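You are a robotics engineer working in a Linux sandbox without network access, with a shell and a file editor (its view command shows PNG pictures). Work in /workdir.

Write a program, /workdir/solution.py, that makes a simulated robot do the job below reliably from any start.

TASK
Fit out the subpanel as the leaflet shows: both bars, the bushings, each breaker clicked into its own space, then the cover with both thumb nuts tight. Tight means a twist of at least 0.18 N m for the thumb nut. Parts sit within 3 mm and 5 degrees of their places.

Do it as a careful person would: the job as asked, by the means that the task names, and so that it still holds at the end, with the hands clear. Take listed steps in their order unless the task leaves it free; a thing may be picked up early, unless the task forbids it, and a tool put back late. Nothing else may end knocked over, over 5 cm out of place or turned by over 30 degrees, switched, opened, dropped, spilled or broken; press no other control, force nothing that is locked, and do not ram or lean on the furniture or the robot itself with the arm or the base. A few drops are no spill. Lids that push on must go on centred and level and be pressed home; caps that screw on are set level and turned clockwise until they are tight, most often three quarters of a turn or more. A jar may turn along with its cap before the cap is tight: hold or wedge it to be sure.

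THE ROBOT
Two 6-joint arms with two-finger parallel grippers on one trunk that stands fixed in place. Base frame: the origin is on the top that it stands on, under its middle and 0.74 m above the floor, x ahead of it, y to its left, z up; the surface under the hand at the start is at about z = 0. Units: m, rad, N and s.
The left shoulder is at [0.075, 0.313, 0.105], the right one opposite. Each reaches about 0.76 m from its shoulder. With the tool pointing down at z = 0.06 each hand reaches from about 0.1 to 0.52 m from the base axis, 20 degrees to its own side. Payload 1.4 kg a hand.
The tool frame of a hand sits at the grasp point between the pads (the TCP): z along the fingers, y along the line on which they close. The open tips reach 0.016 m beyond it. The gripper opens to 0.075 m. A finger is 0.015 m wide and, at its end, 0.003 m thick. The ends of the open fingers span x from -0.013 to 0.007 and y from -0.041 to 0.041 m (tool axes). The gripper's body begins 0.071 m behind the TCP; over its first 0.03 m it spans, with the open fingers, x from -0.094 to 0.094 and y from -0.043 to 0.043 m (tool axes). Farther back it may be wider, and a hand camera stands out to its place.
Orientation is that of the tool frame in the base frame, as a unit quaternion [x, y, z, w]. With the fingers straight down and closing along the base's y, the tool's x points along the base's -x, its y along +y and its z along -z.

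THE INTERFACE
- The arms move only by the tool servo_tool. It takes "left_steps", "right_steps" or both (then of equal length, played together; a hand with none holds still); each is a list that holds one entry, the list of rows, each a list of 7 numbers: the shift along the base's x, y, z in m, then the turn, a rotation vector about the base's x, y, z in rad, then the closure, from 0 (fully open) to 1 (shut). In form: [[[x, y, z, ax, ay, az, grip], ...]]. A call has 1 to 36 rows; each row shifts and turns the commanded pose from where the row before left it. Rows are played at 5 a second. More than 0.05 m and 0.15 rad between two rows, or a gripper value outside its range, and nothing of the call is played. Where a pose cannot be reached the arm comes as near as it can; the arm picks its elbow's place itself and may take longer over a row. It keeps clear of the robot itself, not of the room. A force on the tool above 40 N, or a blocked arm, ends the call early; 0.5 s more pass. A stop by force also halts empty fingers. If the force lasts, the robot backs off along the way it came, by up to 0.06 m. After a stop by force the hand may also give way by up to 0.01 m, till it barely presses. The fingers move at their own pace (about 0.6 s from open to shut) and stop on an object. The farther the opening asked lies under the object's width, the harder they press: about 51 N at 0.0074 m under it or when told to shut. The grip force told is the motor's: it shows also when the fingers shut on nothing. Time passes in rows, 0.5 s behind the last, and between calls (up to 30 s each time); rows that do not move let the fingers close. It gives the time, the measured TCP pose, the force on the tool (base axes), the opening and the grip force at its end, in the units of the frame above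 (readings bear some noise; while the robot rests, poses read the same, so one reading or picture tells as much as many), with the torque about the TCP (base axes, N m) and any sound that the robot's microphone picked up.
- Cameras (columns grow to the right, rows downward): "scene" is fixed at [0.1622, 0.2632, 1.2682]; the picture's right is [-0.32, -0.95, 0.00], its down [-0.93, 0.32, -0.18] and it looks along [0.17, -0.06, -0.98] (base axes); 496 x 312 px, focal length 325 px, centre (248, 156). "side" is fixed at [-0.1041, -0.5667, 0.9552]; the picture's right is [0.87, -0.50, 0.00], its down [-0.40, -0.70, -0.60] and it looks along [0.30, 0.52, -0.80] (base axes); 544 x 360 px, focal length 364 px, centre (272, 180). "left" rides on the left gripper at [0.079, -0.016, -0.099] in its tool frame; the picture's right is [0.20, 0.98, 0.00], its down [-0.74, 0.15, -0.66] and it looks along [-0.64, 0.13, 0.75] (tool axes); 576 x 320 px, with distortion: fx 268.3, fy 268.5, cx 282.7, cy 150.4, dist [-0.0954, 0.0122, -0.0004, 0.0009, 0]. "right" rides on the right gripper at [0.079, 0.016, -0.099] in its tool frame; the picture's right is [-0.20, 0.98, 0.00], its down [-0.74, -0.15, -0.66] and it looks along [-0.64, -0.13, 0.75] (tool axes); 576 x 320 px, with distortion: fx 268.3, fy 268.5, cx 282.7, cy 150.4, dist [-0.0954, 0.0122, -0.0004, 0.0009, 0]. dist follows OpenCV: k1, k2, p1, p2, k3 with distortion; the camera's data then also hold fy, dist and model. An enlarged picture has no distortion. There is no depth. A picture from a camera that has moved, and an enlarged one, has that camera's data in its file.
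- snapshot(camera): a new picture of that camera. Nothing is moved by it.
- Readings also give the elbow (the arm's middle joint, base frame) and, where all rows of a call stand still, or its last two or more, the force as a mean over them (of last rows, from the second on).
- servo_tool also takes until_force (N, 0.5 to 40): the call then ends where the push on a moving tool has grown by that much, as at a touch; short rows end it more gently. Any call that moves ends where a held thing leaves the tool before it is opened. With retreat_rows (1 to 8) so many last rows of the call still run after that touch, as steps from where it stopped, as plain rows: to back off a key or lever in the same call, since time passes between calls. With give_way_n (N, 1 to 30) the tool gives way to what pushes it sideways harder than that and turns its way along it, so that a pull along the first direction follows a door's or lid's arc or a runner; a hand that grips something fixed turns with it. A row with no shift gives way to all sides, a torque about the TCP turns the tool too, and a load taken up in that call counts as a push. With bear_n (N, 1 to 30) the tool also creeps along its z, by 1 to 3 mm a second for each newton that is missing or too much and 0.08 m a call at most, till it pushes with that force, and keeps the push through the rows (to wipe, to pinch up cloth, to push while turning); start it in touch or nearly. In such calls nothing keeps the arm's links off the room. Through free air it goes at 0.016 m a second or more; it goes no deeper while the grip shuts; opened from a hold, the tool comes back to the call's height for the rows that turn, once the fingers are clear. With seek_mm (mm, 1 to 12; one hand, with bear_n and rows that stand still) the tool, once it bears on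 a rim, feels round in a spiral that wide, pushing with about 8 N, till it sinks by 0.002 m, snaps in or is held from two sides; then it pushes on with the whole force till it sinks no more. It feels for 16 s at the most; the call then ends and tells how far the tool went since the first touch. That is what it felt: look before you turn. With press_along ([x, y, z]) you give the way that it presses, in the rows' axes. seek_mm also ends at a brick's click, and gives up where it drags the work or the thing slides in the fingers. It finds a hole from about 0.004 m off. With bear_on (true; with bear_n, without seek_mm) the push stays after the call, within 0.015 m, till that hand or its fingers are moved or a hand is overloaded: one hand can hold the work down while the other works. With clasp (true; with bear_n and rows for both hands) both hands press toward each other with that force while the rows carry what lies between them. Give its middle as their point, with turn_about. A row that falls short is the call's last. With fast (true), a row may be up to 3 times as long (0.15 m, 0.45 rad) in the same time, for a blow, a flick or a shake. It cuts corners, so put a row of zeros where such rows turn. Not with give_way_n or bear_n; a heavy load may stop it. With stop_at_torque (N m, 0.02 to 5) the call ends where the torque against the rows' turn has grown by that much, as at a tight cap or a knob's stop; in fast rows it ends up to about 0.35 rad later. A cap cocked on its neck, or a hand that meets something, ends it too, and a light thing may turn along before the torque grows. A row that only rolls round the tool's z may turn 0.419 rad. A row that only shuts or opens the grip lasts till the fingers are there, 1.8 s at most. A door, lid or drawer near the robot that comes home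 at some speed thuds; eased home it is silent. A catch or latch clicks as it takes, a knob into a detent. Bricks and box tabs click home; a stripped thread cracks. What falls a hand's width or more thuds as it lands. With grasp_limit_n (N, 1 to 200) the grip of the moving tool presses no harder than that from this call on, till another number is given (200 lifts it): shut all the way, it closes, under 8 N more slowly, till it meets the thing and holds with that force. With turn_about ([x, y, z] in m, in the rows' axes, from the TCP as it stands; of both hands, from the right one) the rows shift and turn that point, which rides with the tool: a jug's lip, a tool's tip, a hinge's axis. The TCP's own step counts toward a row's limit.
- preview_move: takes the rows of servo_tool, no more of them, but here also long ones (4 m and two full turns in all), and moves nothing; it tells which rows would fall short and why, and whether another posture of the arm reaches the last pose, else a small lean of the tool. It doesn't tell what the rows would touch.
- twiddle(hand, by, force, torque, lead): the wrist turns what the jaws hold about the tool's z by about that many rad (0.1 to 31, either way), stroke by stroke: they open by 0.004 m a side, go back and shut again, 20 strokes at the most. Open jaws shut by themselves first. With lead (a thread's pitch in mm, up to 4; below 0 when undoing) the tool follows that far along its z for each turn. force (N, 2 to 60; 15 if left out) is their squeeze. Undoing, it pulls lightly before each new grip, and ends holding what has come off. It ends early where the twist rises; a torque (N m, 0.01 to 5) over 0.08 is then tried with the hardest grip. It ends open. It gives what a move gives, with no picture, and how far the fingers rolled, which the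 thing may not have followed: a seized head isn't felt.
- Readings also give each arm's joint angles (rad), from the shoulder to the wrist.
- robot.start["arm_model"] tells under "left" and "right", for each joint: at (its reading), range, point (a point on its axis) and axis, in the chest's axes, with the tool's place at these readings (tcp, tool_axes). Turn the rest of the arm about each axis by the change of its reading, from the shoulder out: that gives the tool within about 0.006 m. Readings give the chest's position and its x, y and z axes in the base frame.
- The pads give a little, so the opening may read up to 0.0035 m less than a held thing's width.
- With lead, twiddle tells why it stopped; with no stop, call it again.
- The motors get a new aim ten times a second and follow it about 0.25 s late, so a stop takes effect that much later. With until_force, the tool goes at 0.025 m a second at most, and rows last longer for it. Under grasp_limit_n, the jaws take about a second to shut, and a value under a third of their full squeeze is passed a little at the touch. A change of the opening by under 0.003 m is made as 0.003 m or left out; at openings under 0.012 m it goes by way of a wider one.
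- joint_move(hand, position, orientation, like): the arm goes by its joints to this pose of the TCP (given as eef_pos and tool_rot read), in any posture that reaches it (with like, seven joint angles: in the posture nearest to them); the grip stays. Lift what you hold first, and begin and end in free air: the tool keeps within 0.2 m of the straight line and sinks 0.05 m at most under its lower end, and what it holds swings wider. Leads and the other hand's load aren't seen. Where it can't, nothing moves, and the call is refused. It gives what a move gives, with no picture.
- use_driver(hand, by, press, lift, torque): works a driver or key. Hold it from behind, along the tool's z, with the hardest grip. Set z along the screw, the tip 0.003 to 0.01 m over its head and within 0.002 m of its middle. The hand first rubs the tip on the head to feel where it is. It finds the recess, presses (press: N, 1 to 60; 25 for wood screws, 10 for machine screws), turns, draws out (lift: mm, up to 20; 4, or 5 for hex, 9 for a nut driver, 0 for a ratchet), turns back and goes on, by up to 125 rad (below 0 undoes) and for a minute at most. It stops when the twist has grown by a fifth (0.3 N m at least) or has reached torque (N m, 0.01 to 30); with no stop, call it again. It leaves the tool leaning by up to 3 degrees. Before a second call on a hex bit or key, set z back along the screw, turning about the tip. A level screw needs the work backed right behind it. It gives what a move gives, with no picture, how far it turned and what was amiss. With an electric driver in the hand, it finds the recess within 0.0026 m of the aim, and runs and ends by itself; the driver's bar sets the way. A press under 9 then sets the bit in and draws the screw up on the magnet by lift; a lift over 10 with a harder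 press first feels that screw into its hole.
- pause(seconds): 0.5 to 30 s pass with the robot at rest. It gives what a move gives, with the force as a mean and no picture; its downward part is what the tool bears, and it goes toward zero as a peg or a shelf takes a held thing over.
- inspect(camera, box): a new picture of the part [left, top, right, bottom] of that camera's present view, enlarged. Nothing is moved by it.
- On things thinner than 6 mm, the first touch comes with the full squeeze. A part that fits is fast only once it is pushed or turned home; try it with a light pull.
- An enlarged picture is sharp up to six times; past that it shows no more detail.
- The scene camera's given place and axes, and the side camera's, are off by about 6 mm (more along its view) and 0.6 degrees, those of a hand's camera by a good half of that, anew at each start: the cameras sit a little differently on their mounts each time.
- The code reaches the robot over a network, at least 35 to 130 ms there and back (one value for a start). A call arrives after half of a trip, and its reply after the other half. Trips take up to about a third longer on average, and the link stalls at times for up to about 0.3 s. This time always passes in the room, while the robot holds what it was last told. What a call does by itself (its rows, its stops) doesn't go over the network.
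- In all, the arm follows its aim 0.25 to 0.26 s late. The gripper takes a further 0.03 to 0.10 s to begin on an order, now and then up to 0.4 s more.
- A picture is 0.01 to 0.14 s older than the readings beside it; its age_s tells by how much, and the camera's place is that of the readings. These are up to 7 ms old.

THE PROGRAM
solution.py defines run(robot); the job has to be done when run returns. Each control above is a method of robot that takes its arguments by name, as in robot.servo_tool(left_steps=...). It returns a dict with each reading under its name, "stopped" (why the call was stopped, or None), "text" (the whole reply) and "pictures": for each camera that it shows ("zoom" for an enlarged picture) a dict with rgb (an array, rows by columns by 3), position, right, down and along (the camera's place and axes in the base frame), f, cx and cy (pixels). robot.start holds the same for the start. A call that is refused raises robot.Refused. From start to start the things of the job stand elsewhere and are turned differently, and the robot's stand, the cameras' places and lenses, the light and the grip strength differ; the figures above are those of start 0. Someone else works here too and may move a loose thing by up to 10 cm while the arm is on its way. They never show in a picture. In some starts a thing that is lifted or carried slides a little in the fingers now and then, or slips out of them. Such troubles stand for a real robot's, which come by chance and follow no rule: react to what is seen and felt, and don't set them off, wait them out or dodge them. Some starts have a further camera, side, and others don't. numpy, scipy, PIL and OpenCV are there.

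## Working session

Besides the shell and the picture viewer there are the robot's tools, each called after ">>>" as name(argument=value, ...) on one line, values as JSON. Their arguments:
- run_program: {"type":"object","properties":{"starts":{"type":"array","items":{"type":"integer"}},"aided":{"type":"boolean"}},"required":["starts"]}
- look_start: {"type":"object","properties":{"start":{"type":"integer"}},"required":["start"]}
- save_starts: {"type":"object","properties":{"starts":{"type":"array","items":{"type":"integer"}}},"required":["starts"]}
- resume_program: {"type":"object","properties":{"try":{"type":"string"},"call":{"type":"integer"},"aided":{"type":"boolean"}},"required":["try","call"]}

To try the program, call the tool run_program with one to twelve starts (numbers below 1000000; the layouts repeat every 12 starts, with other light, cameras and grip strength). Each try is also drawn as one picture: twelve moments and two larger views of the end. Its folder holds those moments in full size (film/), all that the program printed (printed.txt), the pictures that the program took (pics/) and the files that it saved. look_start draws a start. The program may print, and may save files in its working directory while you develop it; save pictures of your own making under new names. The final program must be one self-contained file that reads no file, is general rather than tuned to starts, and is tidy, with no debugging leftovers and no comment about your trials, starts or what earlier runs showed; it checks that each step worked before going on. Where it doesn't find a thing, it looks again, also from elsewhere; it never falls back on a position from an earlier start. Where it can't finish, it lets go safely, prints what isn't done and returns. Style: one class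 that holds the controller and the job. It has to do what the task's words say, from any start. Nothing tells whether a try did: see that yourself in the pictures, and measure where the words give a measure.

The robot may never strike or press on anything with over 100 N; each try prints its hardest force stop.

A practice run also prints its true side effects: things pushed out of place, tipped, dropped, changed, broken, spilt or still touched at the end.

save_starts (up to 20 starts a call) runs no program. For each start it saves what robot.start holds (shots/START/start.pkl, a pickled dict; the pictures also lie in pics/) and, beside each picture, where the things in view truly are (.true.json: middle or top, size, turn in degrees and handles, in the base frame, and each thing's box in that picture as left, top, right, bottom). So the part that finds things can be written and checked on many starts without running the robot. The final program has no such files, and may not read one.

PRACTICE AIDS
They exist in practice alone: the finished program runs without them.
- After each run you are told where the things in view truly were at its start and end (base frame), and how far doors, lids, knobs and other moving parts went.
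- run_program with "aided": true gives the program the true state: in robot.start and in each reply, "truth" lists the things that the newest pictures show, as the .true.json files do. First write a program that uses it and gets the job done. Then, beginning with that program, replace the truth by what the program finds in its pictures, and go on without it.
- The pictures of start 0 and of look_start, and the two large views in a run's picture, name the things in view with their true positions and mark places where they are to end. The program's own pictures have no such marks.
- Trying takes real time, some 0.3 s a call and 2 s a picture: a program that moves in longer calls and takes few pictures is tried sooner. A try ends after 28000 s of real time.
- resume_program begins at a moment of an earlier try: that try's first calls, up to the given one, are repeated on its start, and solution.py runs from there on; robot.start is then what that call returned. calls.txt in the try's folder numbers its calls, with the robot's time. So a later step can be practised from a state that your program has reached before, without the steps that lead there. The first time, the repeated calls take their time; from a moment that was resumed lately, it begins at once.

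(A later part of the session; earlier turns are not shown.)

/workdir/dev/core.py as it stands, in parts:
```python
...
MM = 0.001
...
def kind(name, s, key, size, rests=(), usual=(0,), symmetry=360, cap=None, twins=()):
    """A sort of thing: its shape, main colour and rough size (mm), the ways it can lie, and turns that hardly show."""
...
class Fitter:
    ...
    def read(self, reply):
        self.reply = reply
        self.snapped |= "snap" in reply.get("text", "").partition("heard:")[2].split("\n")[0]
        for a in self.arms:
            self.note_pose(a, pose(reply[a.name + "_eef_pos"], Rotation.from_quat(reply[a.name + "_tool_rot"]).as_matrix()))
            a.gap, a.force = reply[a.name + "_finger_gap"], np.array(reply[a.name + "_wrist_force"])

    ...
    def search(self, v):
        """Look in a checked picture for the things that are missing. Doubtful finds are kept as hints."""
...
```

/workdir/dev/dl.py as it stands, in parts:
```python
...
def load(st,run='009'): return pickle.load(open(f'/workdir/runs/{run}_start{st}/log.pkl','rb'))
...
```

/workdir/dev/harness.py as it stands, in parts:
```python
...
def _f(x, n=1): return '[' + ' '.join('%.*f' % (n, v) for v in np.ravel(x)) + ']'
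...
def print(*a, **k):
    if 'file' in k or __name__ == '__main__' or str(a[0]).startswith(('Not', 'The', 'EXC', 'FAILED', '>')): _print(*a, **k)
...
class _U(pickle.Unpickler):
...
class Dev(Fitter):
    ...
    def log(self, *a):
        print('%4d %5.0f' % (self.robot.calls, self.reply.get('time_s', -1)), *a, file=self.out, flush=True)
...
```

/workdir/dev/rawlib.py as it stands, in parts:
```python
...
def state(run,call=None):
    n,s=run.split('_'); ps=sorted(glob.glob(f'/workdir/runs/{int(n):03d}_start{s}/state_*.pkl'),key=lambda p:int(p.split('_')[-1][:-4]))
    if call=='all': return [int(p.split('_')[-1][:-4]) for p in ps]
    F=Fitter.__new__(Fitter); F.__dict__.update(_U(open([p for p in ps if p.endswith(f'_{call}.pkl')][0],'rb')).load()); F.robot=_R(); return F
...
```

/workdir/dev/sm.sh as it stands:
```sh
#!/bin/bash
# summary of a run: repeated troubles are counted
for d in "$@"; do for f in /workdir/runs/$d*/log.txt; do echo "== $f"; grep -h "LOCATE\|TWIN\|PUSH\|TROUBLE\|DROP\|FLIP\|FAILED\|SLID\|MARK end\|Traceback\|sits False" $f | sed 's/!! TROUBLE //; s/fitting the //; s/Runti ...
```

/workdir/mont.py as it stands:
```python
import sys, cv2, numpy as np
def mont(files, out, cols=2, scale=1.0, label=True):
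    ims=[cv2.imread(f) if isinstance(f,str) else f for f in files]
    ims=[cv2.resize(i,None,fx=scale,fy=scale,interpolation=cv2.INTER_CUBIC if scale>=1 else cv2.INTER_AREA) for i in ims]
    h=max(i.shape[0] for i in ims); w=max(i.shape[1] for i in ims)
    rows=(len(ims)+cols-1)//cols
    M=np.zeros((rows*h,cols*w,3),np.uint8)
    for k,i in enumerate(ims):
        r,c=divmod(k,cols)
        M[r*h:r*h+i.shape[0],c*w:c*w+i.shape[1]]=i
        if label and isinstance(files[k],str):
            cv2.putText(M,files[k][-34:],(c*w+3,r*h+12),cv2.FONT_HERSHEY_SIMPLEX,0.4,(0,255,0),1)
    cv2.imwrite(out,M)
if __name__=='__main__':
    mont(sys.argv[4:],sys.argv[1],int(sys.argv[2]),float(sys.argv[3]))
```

>>> run_program(starts=[214,226,1000,2001,2006,3003], aided=true)

```text
start 214: the program ran to its end; ended at 1748 s after 1337 calls; force stops 0; side effects: none; picture: runs/048_start214/film.png
truly, at the start (base frame, m): neutral bar middle [0.352, 0.245, 0.008], turned 142.0 degrees; ground bar middle [0.574, -0.039, 0.008], turned -7.0 degrees; cable bushing middle [0.511, 0.014, 0.013], turned 105.0 degrees; cable bushing middle [0.42, -0.367, 0.013], turned -109.0 degrees; cable bushing middle [0.449, -0.287, 0.013], turned 121.0 degrees; subpanel cover middle [0.235, 0.011, 0.02], turned -167.0 degrees; orange double breaker middle [0.212, -0.808, 0.025], turned -131.0 degrees; yellow breaker middle [0.292, -0.503, 0.012], turned 175.0 degrees; white breaker middle [0.396, -0.644, 0.012], turned 84.0 degrees; blue breaker middle [0.296, -0.595, 0.012], turned 98.0 degrees; yellow breaker middle [0.355, -0.799, 0.012], turned -64.0 degrees; yellow breaker middle [0.117, -0.697, 0.012], turned 175.0 degrees; white breaker middle [0.099, -0.557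, 0.012], turned -104.0 degrees; thumb nut middle [0.123, -0.373, 0.008], turned 149.0 degrees; thumb nut middle [0.43, -0.487, 0.008], turned 102.0 degrees
truly, at the end (base frame, m): neutral bar middle [0.194, -0.242, 0.034], turned -90.0 degrees; ground bar middle [0.195, -0.357, 0.034], turned -90.0 degrees; cable bushing middle [0.152, -0.3, 0.049], turned 90.0 degrees; cable bushing middle [0.152, -0.23, 0.049], turned -90.0 degrees; cable bushing middle [0.152, -0.37, 0.049], turned 90.0 degrees; subpanel cover middle [0.246, -0.302, 0.073], turned -90.0 degrees; orange double breaker middle [0.271, -0.224, 0.047], turned -90.0 degrees; yellow breaker middle [0.271, -0.363, 0.047], turned -90.0 degrees; white breaker middle [0.271, -0.389, 0.047], turned -90.0 degrees; blue breaker middle [0.271, -0.313, 0.047], turned -90.0 degrees; yellow breaker middle [0.271, -0.338, 0.047], turned -90.0 degrees; yellow breaker middle [0.271, -0.262, 0.047], turned -90.0 degrees; white breaker middle [0.271, -0.287, 0.047], turned -90.0 degrees; thumb nut middle [0.108, -0.389, 0.008], turned 158.0 degrees; thumb nut middle [0.21, -0.174, 0.072], turned -73.0 degrees
FAILED fitting the nut
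The subpanel is fitted out.

start 226: the program ran to its end; ended at 1837 s after 1463 calls; force stops 0; side effects: none; picture: runs/048_start226/film.png
truly, at the start (base frame, m): neutral bar middle [0.352, 0.245, 0.008], turned 142.0 degrees; ground bar middle [0.574, -0.039, 0.008], turned -7.0 degrees; cable bushing middle [0.511, 0.014, 0.013], turned 105.0 degrees; cable bushing middle [0.42, -0.367, 0.013], turned -109.0 degrees; cable bushing middle [0.449, -0.287, 0.013], turned 121.0 degrees; subpanel cover middle [0.235, 0.011, 0.02], turned -167.0 degrees; orange double breaker middle [0.212, -0.808, 0.025], turned -131.0 degrees; yellow breaker middle [0.292, -0.503, 0.012], turned 175.0 degrees; white breaker middle [0.396, -0.644, 0.012], turned 84.0 degrees; blue breaker middle [0.296, -0.595, 0.012], turned 98.0 degrees; yellow breaker middle [0.355, -0.799, 0.012], turned -64.0 degrees; yellow breaker middle [0.117, -0.697, 0.012], turned 175.0 degrees; white breaker middle [0.099, -0.557, 0.012], turned -104.0 degrees; thumb nut middle [0.123, -0.373, 0.008], turned 149.0 degrees; thumb nut middle [0.43, -0.487, 0.008], turned 102.0 degrees
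truly, at the end (base frame, m): neutral bar middle [0.195, -0.243, 0.034], turned 90.0 degrees; ground bar middle [0.193, -0.357, 0.034], turned 90.0 degrees; cable bushing middle [0.152, -0.37, 0.049], turned 90.0 degrees; cable bushing middle [0.151, -0.23, 0.049], turned -90.0 degrees; cable bushing middle [0.152, -0.3, 0.049], turned 90.0 degrees; subpanel cover middle [0.246, -0.301, 0.073], turned -90.0 degrees; orange double breaker middle [0.271, -0.224, 0.047], turned -90.0 degrees; yellow breaker middle [0.271, -0.363, 0.047], turned -90.0 degrees; white breaker middle [0.271, -0.389, 0.047], turned -90.0 degrees; blue breaker middle [0.271, -0.313, 0.047], turned -90.0 degrees; yellow breaker middle [0.271, -0.338, 0.047], turned -90.0 degrees; yellow breaker middle [0.271, -0.262, 0.047], turned -90.0 degrees; white breaker middle [0.271, -0.287, 0.047], turned -90.0 degrees; thumb nut middle [0.21, -0.426, 0.072], turned 17.0 degrees; thumb nut middle [0.21, -0.174, 0.072], turned -82.0 degrees
The subpanel is fitted out.

start 1000: the program ran to its end; ended at 1470 s after 1067 calls; force stops 0; side effects: none; picture: runs/048_start1000/film.png
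truly, at the start (base frame, m): neutral bar middle [0.479, 0.205, 0.008], turned 137.0 degrees; ground bar middle [0.573, 0.001, 0.008], turned -132.0 degrees; cable bushing middle [0.404, -0.226, 0.013], turned -79.0 degrees; cable bushing middle [0.463, -0.38, 0.013], turned 79.0 degrees; cable bushing middle [0.298, -0.529, 0.013], turned -107.0 degrees; subpanel cover middle [0.368, 0.081, 0.019], turned -4.0 degrees; orange double breaker middle [0.052, -0.497, 0.025], turned 60.0 degrees; yellow breaker middle [0.198, -0.499, 0.013], turned -73.0 degrees; white breaker middle [0.184, -0.632, 0.012], turned -153.0 degrees; blue breaker middle [0.391, -0.488, 0.012], turned 48.0 degrees; yellow breaker middle [0.312, -0.669, 0.012], turned -86.0 degrees; yellow breaker middle [0.165, -0.854, 0.012], turned 143.0 degrees; white breaker middle [0.338, -0.826, 0.012], turned -142.0 degrees; thumb nut middle [0.071, -0.644, 0.008], turned 68.0 degrees; thumb nut middle [0.39, -0.571, 0.008], turned -138.0 degrees; leaflet middle [0.612, -0.313, 0.133], turned -85.0 degrees
truly, at the end (base frame, m): neutral bar middle [0.194, -0.243, 0.034], turned 90.0 degrees; ground bar middle [0.194, -0.359, 0.034], turned 90.0 degrees; cable bushing middle [0.151, -0.23, 0.049], turned -90.0 degrees; cable bushing middle [0.151, -0.3, 0.049], turned -90.0 degrees; cable bushing middle [0.151, -0.37, 0.049], turned 90.0 degrees; subpanel cover middle [0.368, 0.081, 0.019], turned -4.0 degrees; orange double breaker middle [0.271, -0.224, 0.047], turned -90.0 degrees; yellow breaker middle [0.271, -0.338, 0.047], turned -90.0 degrees; white breaker middle [0.196, -0.221, 0.053], turned -170.0 degrees; blue breaker middle [0.271, -0.313, 0.047], turned -90.0 degrees; yellow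 breaker middle [0.271, -0.262, 0.047], turned -90.0 degrees; yellow breaker middle [0.271, -0.364, 0.047], turned -90.0 degrees; white breaker middle [0.271, -0.287, 0.047], turned -90.0 degrees; thumb nut middle [0.071, -0.644, 0.008], turned 68.0 degrees; thumb nut middle [0.39, -0.571, 0.008], turned -138.0 degrees
Not done: fitting the white breaker, fitting the cover, fitting the nut, fitting the nut

start 2001: the program ran to its end; ended at 1685 s after 1213 calls; force stops 1, the hardest at 48 N; side effects: none; picture: runs/048_start2001/film.png
truly, at the start (base frame, m): neutral bar middle [0.423, 0.093, 0.008], turned -150.0 degrees; ground bar middle [0.566, 0.006, 0.008], turned 63.0 degrees; cable bushing middle [0.421, -0.019, 0.013], turned 120.0 degrees; cable bushing middle [0.411, -0.24, 0.013], turned -149.0 degrees; cable bushing middle [0.366, -0.543, 0.013], turned -82.0 degrees; subpanel cover middle [0.232, 0.108, 0.021], turned 95.0 degrees; orange double breaker middle [0.017, -0.629, 0.025], turned -112.0 degrees; yellow breaker middle [0.318, -0.729, 0.012], turned -65.0 degrees; white breaker middle [0.366, -0.62, 0.012], turned -78.0 degrees; blue breaker middle [0.26, -0.495, 0.012], turned 113.0 degrees; yellow breaker middle [0.085, -0.52, 0.012], turned 100.0 degrees; yellow breaker middle [0.434, -0.317, 0.012], turned -166.0 degrees; white breaker middle [0.403, -0.465, 0.012], turned -167.0 degrees; thumb nut middle [0.205, -0.563, 0.008], turned -155.0 degrees; thumb nut middle [0.198, -0.801, 0.008], turned 112.0 degrees; leaflet middle [0.621, -0.319, 0.133], turned -83.0 degrees
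truly, at the end (base frame, m): neutral bar middle [0.194, -0.243, 0.034], turned -90.0 degrees; ground bar middle [0.195, -0.357, 0.034], turned -90.0 degrees; cable bushing middle [0.152, -0.3, 0.049], turned 90.0 degrees; cable bushing middle [0.152, -0.23, 0.049], turned -90.0 degrees; cable bushing middle [0.152, -0.37, 0.049], turned -90.0 degrees; subpanel cover middle [0.246, -0.301, 0.073], turned -90.0 degrees; orange double breaker middle [0.271, -0.224, 0.047], turned -90.0 degrees; yellow breaker middle [0.271, -0.262, 0.047], turned -90.0 degrees; white breaker middle [0.271, -0.389, 0.047], turned -90.0 degrees; blue breaker middle [0.271, -0.313, 0.047], turned -90.0 degrees; yellow breaker middle [0.271, -0.338, 0.047], turned -90.0 degrees; yellow breaker middle [0.271, -0.364, 0.047], turned -90.0 degrees; white breaker middle [0.271, -0.287, 0.047], turned -90.0 degrees; thumb nut middle [0.21, -0.174, 0.072], turned -109.0 degrees; thumb nut middle [0.21, -0.426, 0.072], turned 36.0 degrees
The subpanel is fitted out.

start 2006: the program ran to its end; ended at 1379 s after 1029 calls; force stops 0; side effects: none; picture: runs/048_start2006/film.png
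truly, at the start (base frame, m): neutral bar middle [0.574, -0.076, 0.008], turned 90.0 degrees; ground bar middle [0.454, -0.141, 0.008], turned 82.0 degrees; cable bushing middle [0.433, -0.017, 0.013], turned 13.0 degrees; cable bushing middle [0.461, 0.051, 0.013], turned 51.0 degrees; cable bushing middle [0.411, -0.304, 0.013], turned 63.0 degrees; subpanel cover middle [0.285, 0.045, 0.023], turned -90.0 degrees; orange double breaker middle [0.44, -0.727, 0.025], turned 85.0 degrees; yellow breaker middle [0.254, -0.728, 0.012], turned -168.0 degrees; white breaker middle [0.156, -0.631, 0.012], turned -7.0 degrees; blue breaker middle [0.088, -0.795, 0.012], turned 29.0 degrees; yellow breaker middle [0.421, -0.581, 0.012], turned 178.0 degrees; yellow breaker middle [0.417, -0.447, 0.012], turned 137.0 degrees; white breaker middle [0.316, -0.561, 0.012], turned -104.0 degrees; thumb nut middle [0.202, -0.523, 0.008], turned 73.0 degrees; thumb nut middle [0.311, -0.484, 0.008], turned -76.0 degrees
truly, at the end (base frame, m): neutral bar middle [0.194, -0.241, 0.034], turned 90.0 degrees; ground bar middle [0.193, -0.357, 0.034], turned -90.0 degrees; cable bushing middle [0.151, -0.37, 0.049], turned 90.0 degrees; cable bushing middle [0.152, -0.3, 0.049], turned 90.0 degrees; cable bushing middle [0.152, -0.23, 0.049], turned 90.0 degrees; subpanel cover middle [0.33, -0.134, 0.066], turned -80.0 degrees; orange double breaker middle [0.271, -0.224, 0.047], turned -90.0 degrees; yellow breaker middle [0.271, -0.338, 0.047], turned -90.0 degrees; white breaker middle [0.271, -0.287, 0.047], turned -90.0 degrees; blue breaker middle [0.271, -0.313, 0.047], turned -90.0 degrees; yellow breaker middle [0.271, -0.363, 0.047], turned -90.0 degrees; yellow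 breaker middle [0.271, -0.262, 0.047], turned -90.0 degrees; white breaker middle [0.271, -0.389, 0.047], turned -90.0 degrees; thumb nut middle [0.202, -0.523, 0.008], turned 73.0 degrees; thumb nut middle [0.311, -0.484, 0.008], turned -76.0 degrees
Not done: fitting the cover, fitting the nut, fitting the nut

start 3003: the program ran to its end; ended at 717 s after 621 calls; force stops 0; side effects: none; picture: runs/048_start3003/film.png
truly, at the start (base frame, m): neutral bar middle [0.534, 0.368, 0.008], turned 103.0 degrees; ground bar middle [0.537, 0.525, 0.008], turned 130.0 degrees; cable bushing middle [0.317, 0.323, 0.013], turned -128.0 degrees; cable bushing middle [0.455, 0.23, 0.013], turned 176.0 degrees; cable bushing middle [0.519, 0.181, 0.013], turned -113.0 degrees; subpanel cover middle [0.295, 0.536, 0.023], turned -134.0 degrees; orange double breaker middle [0.355, -0.218, 0.025], turned 88.0 degrees; yellow breaker middle [0.129, 0.07, 0.012], turned -168.0 degrees; white breaker middle [0.428, 0.035, 0.012], turned 55.0 degrees; blue breaker middle [0.46, -0.089, 0.012], turned 91.0 degrees; yellow breaker middle [0.214, -0.349, 0.012], turned 161.0 degrees; yellow breaker middle [0.429, 0.138, 0.012], turned -124.0 degrees; white breaker middle [0.125, -0.105, 0.012], turned 156.0 degrees; thumb nut middle [0.452, -0.219, 0.008], turned 157.0 degrees; thumb nut middle [0.284, -0.087, 0.008], turned -52.0 degrees; cable staple carton middle [0.67, -0.35, 0.035], turned -99.0 degrees
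truly, at the end (base frame, m): neutral bar middle [0.244, 0.207, 0.034], turned 90.0 degrees; ground bar middle [0.519, 0.493, 0.007], turned -149.0 degrees; cable bushing middle [0.317, 0.323, 0.013], turned -128.0 degrees; cable bushing middle [0.455, 0.23, 0.013], turned 176.0 degrees; cable bushing middle [0.519, 0.181, 0.013], turned -113.0 degrees; subpanel cover middle [0.295, 0.536, 0.023], turned -134.0 degrees; orange double breaker middle [0.355, -0.218, 0.025], turned 88.0 degrees; yellow breaker middle [0.129, 0.07, 0.012], turned -168.0 degrees; white breaker middle [0.428, 0.035, 0.012], turned 55.0 degrees; blue breaker middle [0.46, -0.089, 0.012], turned 91.0 degrees; yellow breaker middle [0.214, -0.349, 0.012], turned 161.0 degrees; yellow breaker middle [0.429, 0.138, 0.012], turned -124.0 degrees; white breaker middle [0.125, -0.105, 0.012], turned 156.0 degrees; thumb nut middle [0.452, -0.219, 0.008], turned 157.0 degrees; thumb nut middle [0.284, -0.087, 0.008], turned -52.0 degrees
Not done: fitting the ground bar, fitting the bushing, fitting the bushing, fitting the bushing, fitting the orange breaker, fitting the yellow breaker, fitting the white breaker, fitting the blue breaker, fitting the yellow breaker, fitting the yellow breaker, fitting the white breaker, fitting the cover, fitting the nut, fitting the nut
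```

```bash
cd /workdir/dev; ls ../runs | tail -6; N=14 W=135 ./sm.sh 048
```

```text
048_start1000
048_start2001
048_start2006
048_start214
048_start226
048_start3003
== /workdir/runs/048_start1000/log.txt
 109   220   TWIN neutral bar [0.0 -0.0 1.0] true-err [0 3 2] tilt 0
 219   348 bushing ('the right arm finds no clear way')
 249   378 DROP bushing [224 -269 149] box [249 -298] stopped in row 13 (r of 18
 249   378 bushing ('the right arm was held up on its way: stopped in row 13 (right hand): the held thing left the tool; the commanded 
 266   398   LOCATE bushing score 4.46 [73 72 29] up [0.0 1.0 -0.1] true-err [5 3 -1] tilt 95 cpu 5
 283   439 bushing ('the right hand was held up: None')
 397   571 DROP sabotage bushing in box at [60 -72 121]
 399   574 bushing ('sabotage')
 416   594   LOCATE bushing score 5.23 [25 -83 28] up [0.5 0.9 -0.1] true-err [5 4 2] tilt 90 cpu 4
 430   623   SLID [0.3 2.3 2.8][13.5 1.1 0.3]
 454   653   SLID [-1.9 -0.3 -1.3][-0.4 7.6 0.2]
 501   709 DROP sabotage orange breaker in box at [27 33 166]
 503   711 orange breaker ('sabotage')
 520   735   LOCATE orange breaker score 2.17 [21 63 57] up [-0.0 -0.7 0.7] true-err [4 2 1] tilt 40 cpu 5
== /workdir/runs/048_start2001/log.txt
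 127   239   TWIN neutral bar [0.0 -0.0 1.0] true-err [1 -1 3] tilt 0
 417   580 DROP yellow breaker [182 -682 95] box [243 -302] stopped in row 1 (ri of 20
 417   580 yellow breaker ('the right arm was held up on its way: stopped in row 1 (right hand): the held thing left the tool; the comm
 470   643 DROP white breaker [415 -460 103] box [243 -302] stopped in row 6 (ri of 25
 470   643 white breaker ('the right arm was held up on its way: stopped in row 6 (right hand): the held thing left the tool; the comma
 510   701 DROP white breaker [368 -538 154] box [243 -302] stopped in row 6 (ri of 20
 510   701 white breaker ('the right arm was held up on its way: stopped in row 6 (right hand): the held thing left the tool; the comma
 622   850   SLID [-0.4 -1.8 -7.8][-1.9 -0.2 -0.1]
 869  1150 DROP sabotage cover in box at [61 -74 137]
 871  1152 cover ('sabotage')
 894  1185 cover ('the right hand was held up: stopped in row 2 (right hand): the force on the tool passed its limit at 48 N (the readi
1080  1460 DROP sabotage nut in box at [82 -134 122]
1082  1462 nut ('sabotage')
1099  1483   LOCATE nut score 2.30 [84 -135 73] up [-0.1 0.3 1.0] true-err [-1 -2 1] tilt 0 cpu 4
== /workdir/runs/048_start2006/log.txt
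 111   224   TWIN neutral bar [0.0 0.0 1.0] true-err [-0 3 2] tilt 0
 125   243   SLID [0.6 -0.3 -5.0][5.3 -3.6 0.5]
 251   392 DROP bushing [251 -232 177] box [246 -300] stopped in row 11 (r of 18
 251   392 bushing ('the right arm was held up on its way: stopped in row 11 (right hand): the held thing left the tool; the commanded 
 268   412   LOCATE bushing score 5.11 [21 74 26] up [0.3 -0.9 -0.1] true-err [1 0 -0] tilt 90 cpu 5
 321   490 bushing ('the right arm finds no clear way')
 339   507 bushing ('no way was found to fetch a bushing')
 928  1207 DROP sabotage cover in box at [38 137 132]
 930  1209 cover ('sabotage')
 944  1234 cover ("the left hand was held up: stopped in row 2 (left hand): the force on the tool changed by as much as was asked; the 
 958  1259 cover ("the left hand was held up: stopped in row 3 (left hand): the force on the tool changed by as much as was asked; the  x2
 987  1306 cover ("the right hand was held up: stopped in row 3 (right hand): the force on the tool changed by as much as was asked; th
1001  1330 cover ("the left hand was held up: stopped in row 2 (left hand): the force on the tool changed by as much as was asked; the 
1014  1349 cover ("the right hand was held up: stopped in row 2 (right hand): the force on the tool changed by as much as was asked; th
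== /workdir/runs/048_start214/log.txt
  70   128   FLIP yellow breaker
 198   316   SLID [-0.0 -0.2 -4.0][1.0 -0.7 0.1]
 210   339 neutral bar ('the neutral bar is not where it was')
 229   378   LOCATE neutral bar score 0.67 [232 421 45] up [-1.0 -0.0 0.0] true-err [3 0 -0] tilt 90 cpu 4
 885  1139 DROP white breaker [279 -530 162] box [248 -301] stopped in row 17 (r of 30
 885  1139 white breaker ('the right arm was held up on its way: stopped in row 17 (right hand): the held thing left the tool; the comm
1141  1486 nut ('no way was found to fetch a nut') x6
1334  1732 FAILED nut real 2052 cpu 311 pics 457 rss 792
1337  1748 end real 2061 cpu 311 pics 457 rss 792
== /workdir/runs/048_start226/log.txt
 539   659 DROP white breaker [89 -578 145] box [244 -301] stopped in row 4 (ri of 37
 539   659 white breaker ('the right arm was held up on its way: stopped in row 4 (right hand): the held thing left the tool; the comma
 560   679 DROP white breaker [54 -598 107] box [244 -301] stopped in row 5 (ri of 18
 560   679 white breaker ('the right arm was held up on its way: stopped in row 5 (right hand): the held thing left the tool; the comma
 636   763 DROP blue breaker [115 -559 99] box [244 -301] stopped in row 18 (r of 20
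 636   763 blue breaker ('the right arm was held up on its way: stopped in row 18 (right hand): the held thing left the tool; the comma
 771   908 DROP yellow breaker [239 -554 179] box [244 -301] stopped in row 14 (r of 18
 771   908 yellow breaker ('the right arm was held up on its way: stopped in row 14 (right hand): the held thing left the tool; the com
1265  1529 nut ('no way was found to fetch a nut')
1283  1549   LOCATE nut score -0.35 [519 -29 11] up [-1.0 -0.2 0.2] true-err [553 -158 -61] tilt 0 cpu 4
1341  1635   SLID [0.0 -0.2 -6.3][-2.3 0.2 -0.1]
1352  1661 nut ('the nut is not where it was')
1463  1837 end real 2119 cpu 225 pics 472 rss 803
== /workdir/runs/048_start3003/log.txt
  26    42   FLIP white breaker
  73   148 DROP sabotage neutral bar in box at [9 57 103]
  75   150 neutral bar ('sabotage')
  92   184   LOCATE neutral bar score 3.51 [27 -33 22] up [-0.1 -0.1 -1.0] true-err [-2 -3 -6] tilt 72 cpu 4
 126   241   SLID [-0.4 4.1 -2.7][7.3 1.3 0.2]
 133   250 neutral bar ('the neutral bar is not where it was')
 241   385 DROP sabotage ground bar in box at [5 -29 129]
 243   387 ground bar ('sabotage')
 260   409   LOCATE ground bar score 2.43 [35 -13 31] up [-0.0 0.0 1.0] true-err [1 -3 0] tilt 90 cpu 5
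 349   493 ground bar ('the ground bar does not go in') x4
 611   699 FAILED ground bar real 867 cpu 103 pics 199 rss 793
 621   717 end real 888 cpu 103 pics 201 rss 793
```

```bash
cd /workdir; grep -n "DRAG\|STEP\|ADOPT nut\|TROUBLE\|TAKE nut\|PUT\|HELDBACK" runs/048_start214/log.txt | awk '$2<70 || $2>1040' | cut -d: -f2- | cut -c1-130 | head -50; echo; grep "DRAG\|ADOPT nut\|TROUBLE.*nut\|TAKE nut" runs/048_start226/log.txt | cut -c1-130 | head -40
```

```text
   0     0 STEP finding the things
   9     0   ADOPT nut [436 -486 -0] up [0.0 0.0 1.0] score 2.11
  26    45   ADOPT nut [128 -372 -0] up [-0.0 -0.0 1.0] score 1.96
1000  1269 TAKE nut right axis 1  lean 0 [447 -487 0]
1101  1442 STEP fitting the nut
1112  1451 DRAG nut right [111 -390 0] [-0.0 -1.0 0.0] z [0.30 0.27 -0.92] open 0.075 cost 3.95
1141  1486   DRAGGED True [111 -390 0] False
1141  1486   DRAGGED False [111 -390 0] False
1141  1486 !! TROUBLE fitting the nut RuntimeError('no way was found to fetch a nut')
1152  1500 DRAG nut right [111 -390 0] [-0.0 -1.0 0.0] z [0.30 0.26 -0.92] open 0.075 cost 4.00
1180  1533   DRAGGED True [111 -390 0] False
1180  1533   DRAGGED False [111 -390 0] False
1180  1533 !! TROUBLE fitting the nut RuntimeError('no way was found to fetch a nut')
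1191  1547 DRAG nut right [111 -390 0] [-0.0 -1.0 0.0] z [0.30 0.24 -0.92] open 0.075 cost 4.04
1216  1578   DRAGGED True [111 -390 0] False
1216  1578   DRAGGED False [111 -390 0] False
1216  1578 !! TROUBLE fitting the nut RuntimeError('no way was found to fetch a nut')
1227  1592 DRAG nut right [111 -390 0] [-0.0 -1.0 0.0] z [0.30 0.27 -0.91] open 0.075 cost 4.13
1255  1627   DRAGGED True [111 -390 0] False
1255  1627   DRAGGED False [111 -390 0] False
1255  1627 !! TROUBLE fitting the nut RuntimeError('no way was found to fetch a nut')
1266  1642 DRAG nut right [111 -390 0] [-0.0 -1.0 0.0] z [0.31 0.26 -0.91] open 0.075 cost 4.06
1296  1680   DRAGGED True [111 -390 0] False
1296  1680   DRAGGED False [111 -390 0] False
1296  1680 !! TROUBLE fitting the nut RuntimeError('no way was found to fetch a nut')
1307  1696 DRAG nut right [111 -390 0] [-0.0 -1.0 0.0] z [0.31 0.26 -0.92] open 0.075 cost 4.12
1334  1732   DRAGGED True [111 -390 0] False
1334  1732   DRAGGED False [111 -390 0] False
1334  1732 !! TROUBLE fitting the nut RuntimeError('no way was found to fetch a nut')
1334  1732 STEP withdrawing

   9     0   ADOPT nut [426 -492 -0] up [-0.0 0.0 1.0] score 2.29
  26    42   ADOPT nut [120 -375 -0] up [0.0 -0.0 1.0] score 2.03
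  50    94 DRAG nut right [122 -374 -0] [-0.3 -1.0 0.0] z [-0.08 -0.06 -0.99] open 0.0 cost 3.14
  77   132   DRAGGED True [117 -389 0] False
  77   132   DRAGGED False [117 -389 0] False
 963  1118 TAKE nut right axis 1  lean 0 [429 -489 0]
1078  1302 DRAG nut right [116 -391 0] [-0.0 -1.0 0.0] z [-0.22 0.01 -0.98] open 0.075 cost 3.08
1100  1329   DRAGGED True [117 -393 0] False
1100  1329 DRAG nut right [117 -393 0] [-0.0 -1.0 0.0] z [-0.10 0.23 -0.97] open 0.0 cost 2.98
1127  1362   DRAGGED True [118 -401 0] False
1127  1362 TAKE nut right axis 1 odd lean 14 [118 -401 0]
1132  1369 DRAG nut right [115 -395 0] [-0.0 -1.0 0.0] z [-0.14 0.22 -0.97] open 0.0 cost 2.90
1158  1399   DRAGGED True [116 -415 0] False
1158  1399 TAKE nut right axis 1  lean 30 [116 -415 0]
1162  1404 DRAG nut right [117 -400 0] [-0.0 -1.0 0.0] z [-0.12 0.20 -0.97] open 0.0 cost 2.39
1186  1433   DRAGGED True [117 -420 0] False
1186  1433 TAKE nut right axis 1  lean 30 [117 -420 0]
1190  1438 TAKE nut right axis 1 odd lean 26 [115 -408 0]
1194  1444 DRAG nut right [112 -395 0] [-0.3 -1.0 0.0] z [0.39 0.29 -0.88] open 0.0 cost 3.19
1214  1471   DRAGGED True [110 -395 0] False
1214  1471 DRAG nut right [110 -395 0] [-0.3 -1.0 0.0] z [0.37 0.29 -0.88] open 0.0 cost 3.19
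1236  1497   DRAGGED True [109 -395 0] False
1236  1497 DRAG nut right [109 -395 0] [-0.3 -1.0 0.0] z [0.37 0.26 -0.89] open 0.0 cost 3.25
1265  1529   DRAGGED True [109 -407 0] True
1265  1529 !! TROUBLE fitting the nut RuntimeError('no way was found to fetch a nut')
1324  1611   ADOPT nut [84 -424 13] up [-0.0 1.0 0.0] score 1.94
1324  1611 TAKE nut right axis 1  lean 30 [84 -424 13]
1350  1650 TAKE nut right axis 1  lean 30 [128 -540 13]
1352  1661   ADOPT nut [98 -546 0] up [-0.0 0.0 1.0] score 2.30
1352  1661 !! TROUBLE fitting the nut RuntimeError('the nut is not where it was')
1363  1666 TAKE nut right axis 1  lean 0 [98 -546 -0]
```

```bash
cd /workdir; awk '$1>=44 && $1<=62' runs/048_start214/log.txt | grep -v "obs [a-mo-z]\|obs ne" | cut -c1-140 | head -30; echo; awk '$1>=1112 && $1<=1141' runs/048_start214/log.txt | grep -v "obs [a-mo-z]\|obs ne" | cut -c1-125
```

```text
  44   101   mv r 13 [307.7 -334.1 154.6] miss [-2.4 0.1 -0.6][0.1 0.2 0.5] F [-0 0 -1] gap 75.0    
  45   101 PIC right f 228
  46   104   mv r 5 [310.5 -335.7 155.2] miss [-0.1 -1.5 -0.1][-0.0 -0.0 -0.0] F [-0 0 0] gap 75.0    
  47   104 PIC right f 228
  48   107   mv r 5 [310.4 -335.0 156.4] miss [-0.3 -0.6 1.4][-0.0 -0.1 -0.2] F [0 0 0] gap 75.0    
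  49   107 PIC right f 228
  50   112   mv r 16 [-9.1 -564.3 254.9] miss [2.0 -2.4 0.7][-0.2 -0.3 -0.4] F [0 1 -1] gap 75.0    
  59   112 PIC scene f 1286
  59   112   obs nu T True n101 m0.70 s0 [0.1 -0.1 -0.1][-0.0 -0.0 0.1] j2.06 sh1.00 true-err [3 -1 -1] tilt 0
  60   125   mv l 14 [280.6 449.9 261.1] miss [-2.0 -0.4 -0.7][0.1 0.0 0.3] F [-1 -0 -2] gap 75.0    
  61   128   mv r 15 [302.2 -454.4 256.1] miss [-1.0 3.2 -2.1][-0.0 0.8 -0.2] F [1 -1 1] gap 75.0    

1112  1451 PIC scene f 1286
1112  1451 DRAG nut right [111 -390 0] [-0.0 -1.0 0.0] z [0.30 0.27 -0.92] open 0.075 cost 3.95
1114  1465   mv r 22 [127.1 -438.2 70.3] miss [-0.4 -0.8 -0.6][-0.4 -0.0 -0.4] F [0 -0 1] gap 35.0    
1115  1466   mv r 1 [128.0 -437.0 70.4] miss [1.1 1.3 0.1][-0.1 -0.1 0.6] F [-0 -1 1] gap 75.0    
1116  1466 PIC right f 228
1116  1466   obs nu T True n95 m0.68 s0 [-0.1 0.2 0.1][0.0 -0.0 0.3] j1.94 sh0.99 true-err [3 -0 -0] tilt 0
1117  1466 PIC right f 528
1117  1466   obs nu T True n95 m0.65 s0 [-0.3 -0.2 0.3][0.1 -0.1 0.3]  true-err [3 -0 -0] tilt 0
1119  1468   mv r 2 [125.0 -433.2 48.0] miss [-1.6 1.0 -0.1][0.3 0.0 -0.4] F [0 0 1] gap 75.0  {'until_force': 22}  
1120  1469   mv r 2 [124.9 -431.7 31.1] miss [-0.3 -0.4 0.9][0.4 -0.0 -0.1] F [1 1 0] gap 75.0    
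1121  1470   mv r 3 [125.5 -431.4 26.1] miss [0.5 -0.1 4.1][-0.0 -0.1 0.2] F [-1 -2 4] gap 75.0  {'until_force': 7}  
1122  1471   mv r 1 [125.5 -431.4 26.1] miss [0.0 0.0 2.0][-0.0 0.0 0.0] F [-0 -1 4] gap 74.9    
1123  1472   mv r 1 [125.4 -431.0 25.8] miss [-0.1 0.4 1.6][0.1 0.0 0.0] F [-0 -4 6] gap 74.9    
1124  1472   mv r 1 [125.9 -431.7 24.9] miss [0.4 2.3 0.6][0.5 0.1 -0.4] F [-1 -1 12] gap 74.9    
1125  1473   mv r 1 [126.0 -432.3 24.7] miss [0.1 2.5 -0.7][0.7 0.0 -0.0] F [-0 0 8] gap 75.0    
1126  1474   mv r 1 [125.3 -432.8 23.8] miss [-0.9 2.5 0.0][0.5 -0.1 -0.6] F [1 -1 11] gap 75.0    
1127  1475   mv r 1 [125.5 -433.7 24.0] miss [0.1 2.2 -0.1][0.7 0.0 -0.0] F [-0 3 7] gap 74.7    
1128  1476   mv r 1 [125.4 -434.1 24.0] miss [-0.2 2.7 1.2][0.6 -0.1 0.1] F [-1 3 14] gap 74.6    
1129  1476   mv r 1 [125.7 -434.6 24.9] miss [0.3 2.5 -0.1][0.6 0.0 -0.0] F [0 4 5] gap 74.6    
1130  1477   mv r 1 [125.6 -434.4 24.7] miss [-0.1 0.2 1.8][0.0 0.0 -0.0] F [-0 1 10] gap 74.6    
1131  1478   mv r 1 [125.4 -435.0 24.7] miss [-0.3 2.5 0.1][0.4 -0.2 -0.0] F [-1 4 16] gap 74.4    
1132  1479   mv r 1 [125.4 -435.7 25.3] miss [-0.1 2.4 -1.3][0.7 -0.1 0.0] F [1 6 4] gap 74.6    
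1133  1480   mv r 1 [125.5 -435.5 25.1] miss [0.1 0.2 1.7][0.1 0.0 0.0] F [-0 4 11] gap 74.6    
1134  1480   mv r 1 [125.9 -435.9 25.3] miss [0.4 2.7 0.1][0.6 0.0 -0.0] F [-0 4 13] gap 74.4    
1135  1481   mv r 1 [125.7 -436.6 26.0] miss [-0.3 2.4 -0.1][0.6 0.0 -0.2] F [0 5 10] gap 74.4    
1136  1482   mv r 1 [125.8 -436.9 26.2] miss [0.0 2.7 0.3][0.5 -0.1 -0.0] F [1 6 11] gap 74.2    
1137  1483   mv r 1 [125.9 -437.4 26.5] miss [0.1 2.6 0.1][0.5 -0.1 -0.0] F [1 6 8] gap 74.2    
1138  1484   mv r 1 [126.3 -462.3 26.1] miss [0.7 -25.7 -6.4][-5.9 0.1 0.7] F [1 -0 -1] gap 75.0    
1138  1484   TEXT [-1.380 -0.153 2.341 1.126 -0.337 -1.853] [-1.379 -0.154 0.000 2.340 1.124 1.234 -1.850] ["right joints all
1139  1485   mv r 3 [129.5 -473.8 72.8] miss [0.4 -4.9 2.2][-1.3 -0.0 0.1] F [0 0 -0] gap 75.0    
1140  1486   mv r 1 [127.8 -469.8 71.6] miss [-1.4 -0.8 0.6][-0.3 0.2 0.3] F [-2 2 -0] gap 75.0    
1141  1486 PIC right f 228
1141  1486   obs nu T True n97 m0.63 s1 [-0.6 4.3 0.1][0.0 -0.0 0.5] j1.86 sh0.99 true-err [3 -0 -0] tilt 0
1141  1486   DRAGGED True [111 -390 0] False
1141  1486   DRAGGED False [111 -390 0] False
1141  1486 !! TROUBLE fitting the nut RuntimeError('no way was found to fetch a nut')
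1141  1486 RECOVER
```

```bash
cd /workdir/dev; export OMP_NUM_THREADS=1 OPENBLAS_NUM_THREADS=1; cat > /tmp/t.py <<'E'
exec(open('/workdir/dev/rawlib.py').read())
for c in state('48_214','all'):
    F=state('48_214',c); print(c,[_f(t.T[:3,3]/MM,0) for t in F.things if t.kind.name=='nut' and t.parent is None], _f(F.box.T[:2,3]/MM,0),end=' | ')
last=None
for p in sorted(glob.glob('/workdir/runs/048_start214/raw/*.pkl'),key=lambda p:int(p.split('/')[-1][:-4])):
    d=_U(open(p,'rb')).load(); t=[np.round(x['centre'],3).tolist() for x in d['truth'] or [] if 'nut' in x['name'] and x['centre'][0]<0.16]
    if t and t!=last: print('\n',p.split('/')[-1],t,end=''); last=t
E
python3 /tmp/t.py
```

```text
175 ['[435 -489 -0]', '[113 -392 0]'] [249 -301] | 282 ['[435 -489 -0]', '[113 -392 0]'] [249 -302] | 343 ['[435 -489 -0]', '[113 -392 0]'] [249 -302] | 384 ['[435 -489 -0]', '[113 -392 0]'] [249 -302] | 431 ['[435 -489 -0]', '[113 -392 0]'] [249 -302] | 467 ['[435 -489 -0]', '[113 -392 0]'] [249 -302] | 521 ['[434 -489 -0]', '[112 -392 0]'] [249 -302] | 577 ['[433 -489 -0]', '[112 -391 0]'] [248 -301] | 648 ['[434 -489 -0]', '[112 -391 0]'] [249 -301] | 723 ['[433 -489 -0]', '[112 -391 0]'] [248 -301] | 784 ['[433 -489 -0]', '[112 -390 0]'] [248 -301] | 843 ['[434 -489 -0]', '[112 -390 0]'] [249 -301] | 950 ['[112 -390 0]', '[447 -487 0]'] [248 -301] | 990 ['[112 -390 0]', '[447 -487 0]'] [248 -301] | 1101 ['[111 -390 0]'] [248 -301] | 1334 ['[111 -390 0]'] [248 -301] | 1337 ['[111 -390 0]'] [248 -301] | 
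 9.pkl [[0.123, -0.373, 0.008]]
 125.pkl [[0.117, -0.39, 0.008]]
 146.pkl [[0.114, -0.395, 0.008]]
 172.pkl [[0.108, -0.39, 0.008]]
 1216.pkl [[0.108, -0.389, 0.008]]
```

```bash
cd /workdir; cat > /tmp/dl.py <<'E'
import sys,re
exec(open('/workdir/dev/rawlib.py').read())
run,lo,hi=sys.argv[1],int(sys.argv[2]),int(sys.argv[3]); n,s=run.split('_'); d=f'/workdir/runs/{int(n):03d}_start{s}'
line=''
for l in open(d+'/log.txt'):
    c=int(l.split()[0]) if l[:4].strip().isdigit() else -1
    if not lo<=c<=hi: continue
    if ' mv ' in l:
        m=re.search(r'\[(.*?)\] miss.*?F \[(.*?)\]',l); p=np.array(m[1].split(),float); line+='(%.0f %.0f %.1f|%s) '%(*p,','.join(m[2].split()[1:]))
    elif 'PIC' in l and 'scene' not in l:
        t=[(np.round(np.array(x['centre'])*1000).astype(int).tolist(),x['tilt']) for x in _U(open(f'{d}/raw/{c}.pkl','rb')).load()['truth'] or [] if 'nut' in x['name'] and x['centre'][0]<0.16]
        line+=' T%s '%(t[0],) if t else ''
    elif re.search('DRAG|TAKE|TROUBLE|HELD',l): print(line); line=''; print(l.rstrip()[:110])
E
cd dev; python3 /tmp/dl.py 48_214 95 175 | grep -v '^$'; python3 /tmp/dl.py 48_226 1127 1190 | grep -v '^$'; grep -n "def nut\|nut" ../src/b_shapes.py | head
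```

```text
 T([123, -373, 8], 0) 
  95   185 DRAG nut right [125 -373 0] [-0.3 -1.0 0.0] z [-0.05 -0.03 -1.00] open 0.0 cost 3.29
(-31 554 255.9|1,1) (-13 -560 256.5|-0,0) (131 -377 77.2|0,0)  T([123, -373, 8], 0)  T([123, -373, 8], 0) (131 -371 52.3|0,1) (127 -373 35.1|-0,1) (129 -372 34.5|2,-1) (130 -374 31.0|-1,2) (130 -374 30.7|0,9) (129 -374 30.6|-1,15) (129 -375 30.8|2,5) (129 -374 30.4|0,13) (129 -375 30.5|1,10) (129 -376 30.3|2,8) (129 -376 30.5|3,8) (130 -377 30.4|2,11) (129 -378 30.6|3,5) (129 -378 30.1|1,18) (129 -379 30.3|3,10) (128 -379 30.3|4,11) (128 -382 30.5|4,7) (128 -382 30.4|2,11) (127 -384 30.5|4,10) (126 -385 30.5|4,10) (122 -406 31.9|1,-1) (123 -409 76.1|1,-0)  T([117, -390, 8], 0) 
 125   227   DRAGGED True [120 -388 0] False
 125   227 DRAG nut right [120 -388 0] [-0.3 -1.0 0.0] z [-0.15 -0.27 -0.95] open 0.0 cost 3.13
(130 -390 77.7|-0,1)  T([117, -390, 8], 0)  T([117, -390, 8], 0) (126 -386 54.1|-1,1) (126 -389 53.2|-0,0) (124 -388 36.2|-0,1) (123 -387 31.3|0,2) (123 -387 30.5|1,9) (123 -387 29.8|2,8) (123 -388 29.2|3,14) (123 -388 29.4|5,10) (123 -389 29.3|5,10) (123 -389 29.2|5,12) (123 -390 29.8|6,11) (122 -395 29.8|2,12) (120 -406 29.5|1,5) (121 -411 34.8|1,-1) (127 -412 79.6|0,-2)  T([114, -395, 8], 0) 
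 146   249   DRAGGED True [117 -395 0] False
 146   249 DRAG nut right [117 -395 0] [-0.0 -1.0 0.0] z [-0.24 0.14 -0.96] open 0.0 cost 2.66
(122 -408 78.6|0,-0)  T([114, -395, 8], 0)  T([114, -395, 8], 0) (121 -404 52.5|0,0) (118 -402 37.4|-0,1) (118 -400 34.5|-1,1) (118 -400 31.0|-0,2) (118 -400 30.9|-1,4) (118 -400 30.1|-3,13) (118 -400 30.5|-1,10) (118 -401 30.2|-1,11) (118 -402 30.3|2,8) (119 -402 30.3|0,8) (119 -403 30.2|2,5) (119 -403 29.7|-0,13) (119 -403 29.9|1,7) (119 -404 29.7|3,9) (119 -404 29.3|2,11) (119 -404 29.2|3,12) (120 -407 29.7|3,10) (121 -415 28.6|2,9) (120 -428 30.6|-1,-0) (124 -443 75.7|1,-1)  T([108, -390, 8], 0) 
 172   277   DRAGGED True [119 -405 0] False
 172   277 DRAG nut right [119 -405 0] [0.3 -1.0 0.0] z [-0.10 0.20 -0.97] open 0.0 cost 2.03
(121 -419 76.3|-1,1)  T([108, -390, 8], 0) 
 175   285   DRAGGED True [113 -392 0] False
 175   285   DRAGGED False [113 -392 0] False
 T([116, -394, 8], 0) 
1127  1362   DRAGGED True [118 -401 0] False
1127  1362 TAKE nut right axis 1 odd lean 14 [118 -401 0]
(116 -413 70.9|-0,0) (116 -413 70.3|0,1)  T([116, -394, 8], 0)  T([116, -394, 8], 0) 
1132  1369 DRAG nut right [115 -395 0] [-0.0 -1.0 0.0] z [-0.14 0.22 -0.97] open 0.0 cost 2.90
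(116 -413 70.0|-1,-0) (121 -412 76.4|-0,0)  T([116, -394, 8], 0)  T([116, -394, 8], 0) (121 -405 52.2|-1,1) (119 -400 34.8|0,-0) (119 -400 30.9|-0,2) (119 -400 30.5|-1,10) (119 -400 30.1|-1,11) (119 -401 30.3|1,6) (119 -401 29.8|-2,14) (119 -401 30.1|3,3) (119 -402 29.7|-1,11) (119 -402 29.7|0,10) (119 -403 29.6|1,8) (120 -403 29.6|3,7) (120 -403 29.5|3,10) (120 -404 29.6|4,8) (120 -406 29.2|3,8) (121 -409 29.3|1,13) (120 -429 23.0|0,0) (120 -434 28.4|-0,-1) (124 -444 73.3|2,-1)  T([118, -397, 8], 0) 
1158  1399   DRAGGED True [116 -415 0] False
1158  1399 TAKE nut right axis 1  lean 30 [116 -415 0]
(116 -426 67.2|0,0) (117 -426 66.8|-1,1)  T([118, -397, 8], 0) 
1162  1404 DRAG nut right [117 -400 0] [-0.0 -1.0 0.0] z [-0.12 0.20 -0.97] open 0.0 cost 2.39
(116 -427 66.7|2,0) (124 -415 77.5|-0,1)  T([118, -397, 8], 0)  T([118, -397, 8], 0) (120 -411 51.3|-1,1) (119 -405 34.4|-1,1) (120 -404 31.0|0,2) (119 -404 30.7|-2,6) (119 -405 30.3|-2,12) (119 -406 30.5|2,7) (119 -406 29.8|-1,11) (119 -407 30.0|2,8) (119 -408 29.9|2,7) (120 -408 29.8|3,9) (120 -409 29.6|3,8) (120 -409 29.4|3,9) (120 -409 29.4|3,11) (121 -414 29.4|1,11) (120 -433 23.6|1,1) (119 -437 28.3|0,-1) (122 -448 72.1|1,-1)  T([112, -391, 8], 0) 
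1186  1433   DRAGGED True [117 -420 0] False
1186  1433 TAKE nut right axis 1  lean 30 [117 -420 0]
(114 -422 67.6|0,0) (115 -422 67.7|-1,-0)  T([112, -391, 8], 0) 
1190  1438 TAKE nut right axis 1 odd lean 26 [115 -408 0]
145:def nut_shape():
173:    """The same pose; that of a nut on its rim is turned about the nut's axis to match its rest."""
174:    return T @ turn(2, np.arctan2(-T[2, 0], T[2, 1])) if k.name == "nut" and abs(T[2, 2]) < 0.7 else T
195:        return range(0, 360 if name == "nut" and abs(rests[rest][2, 2]) < 0.5 else symmetry, step)
215:    kind("nut", nut_shape(), "grey", 22, (rx(90), rx(180)), symmetry=1, twins=[rx(180)])]}
```

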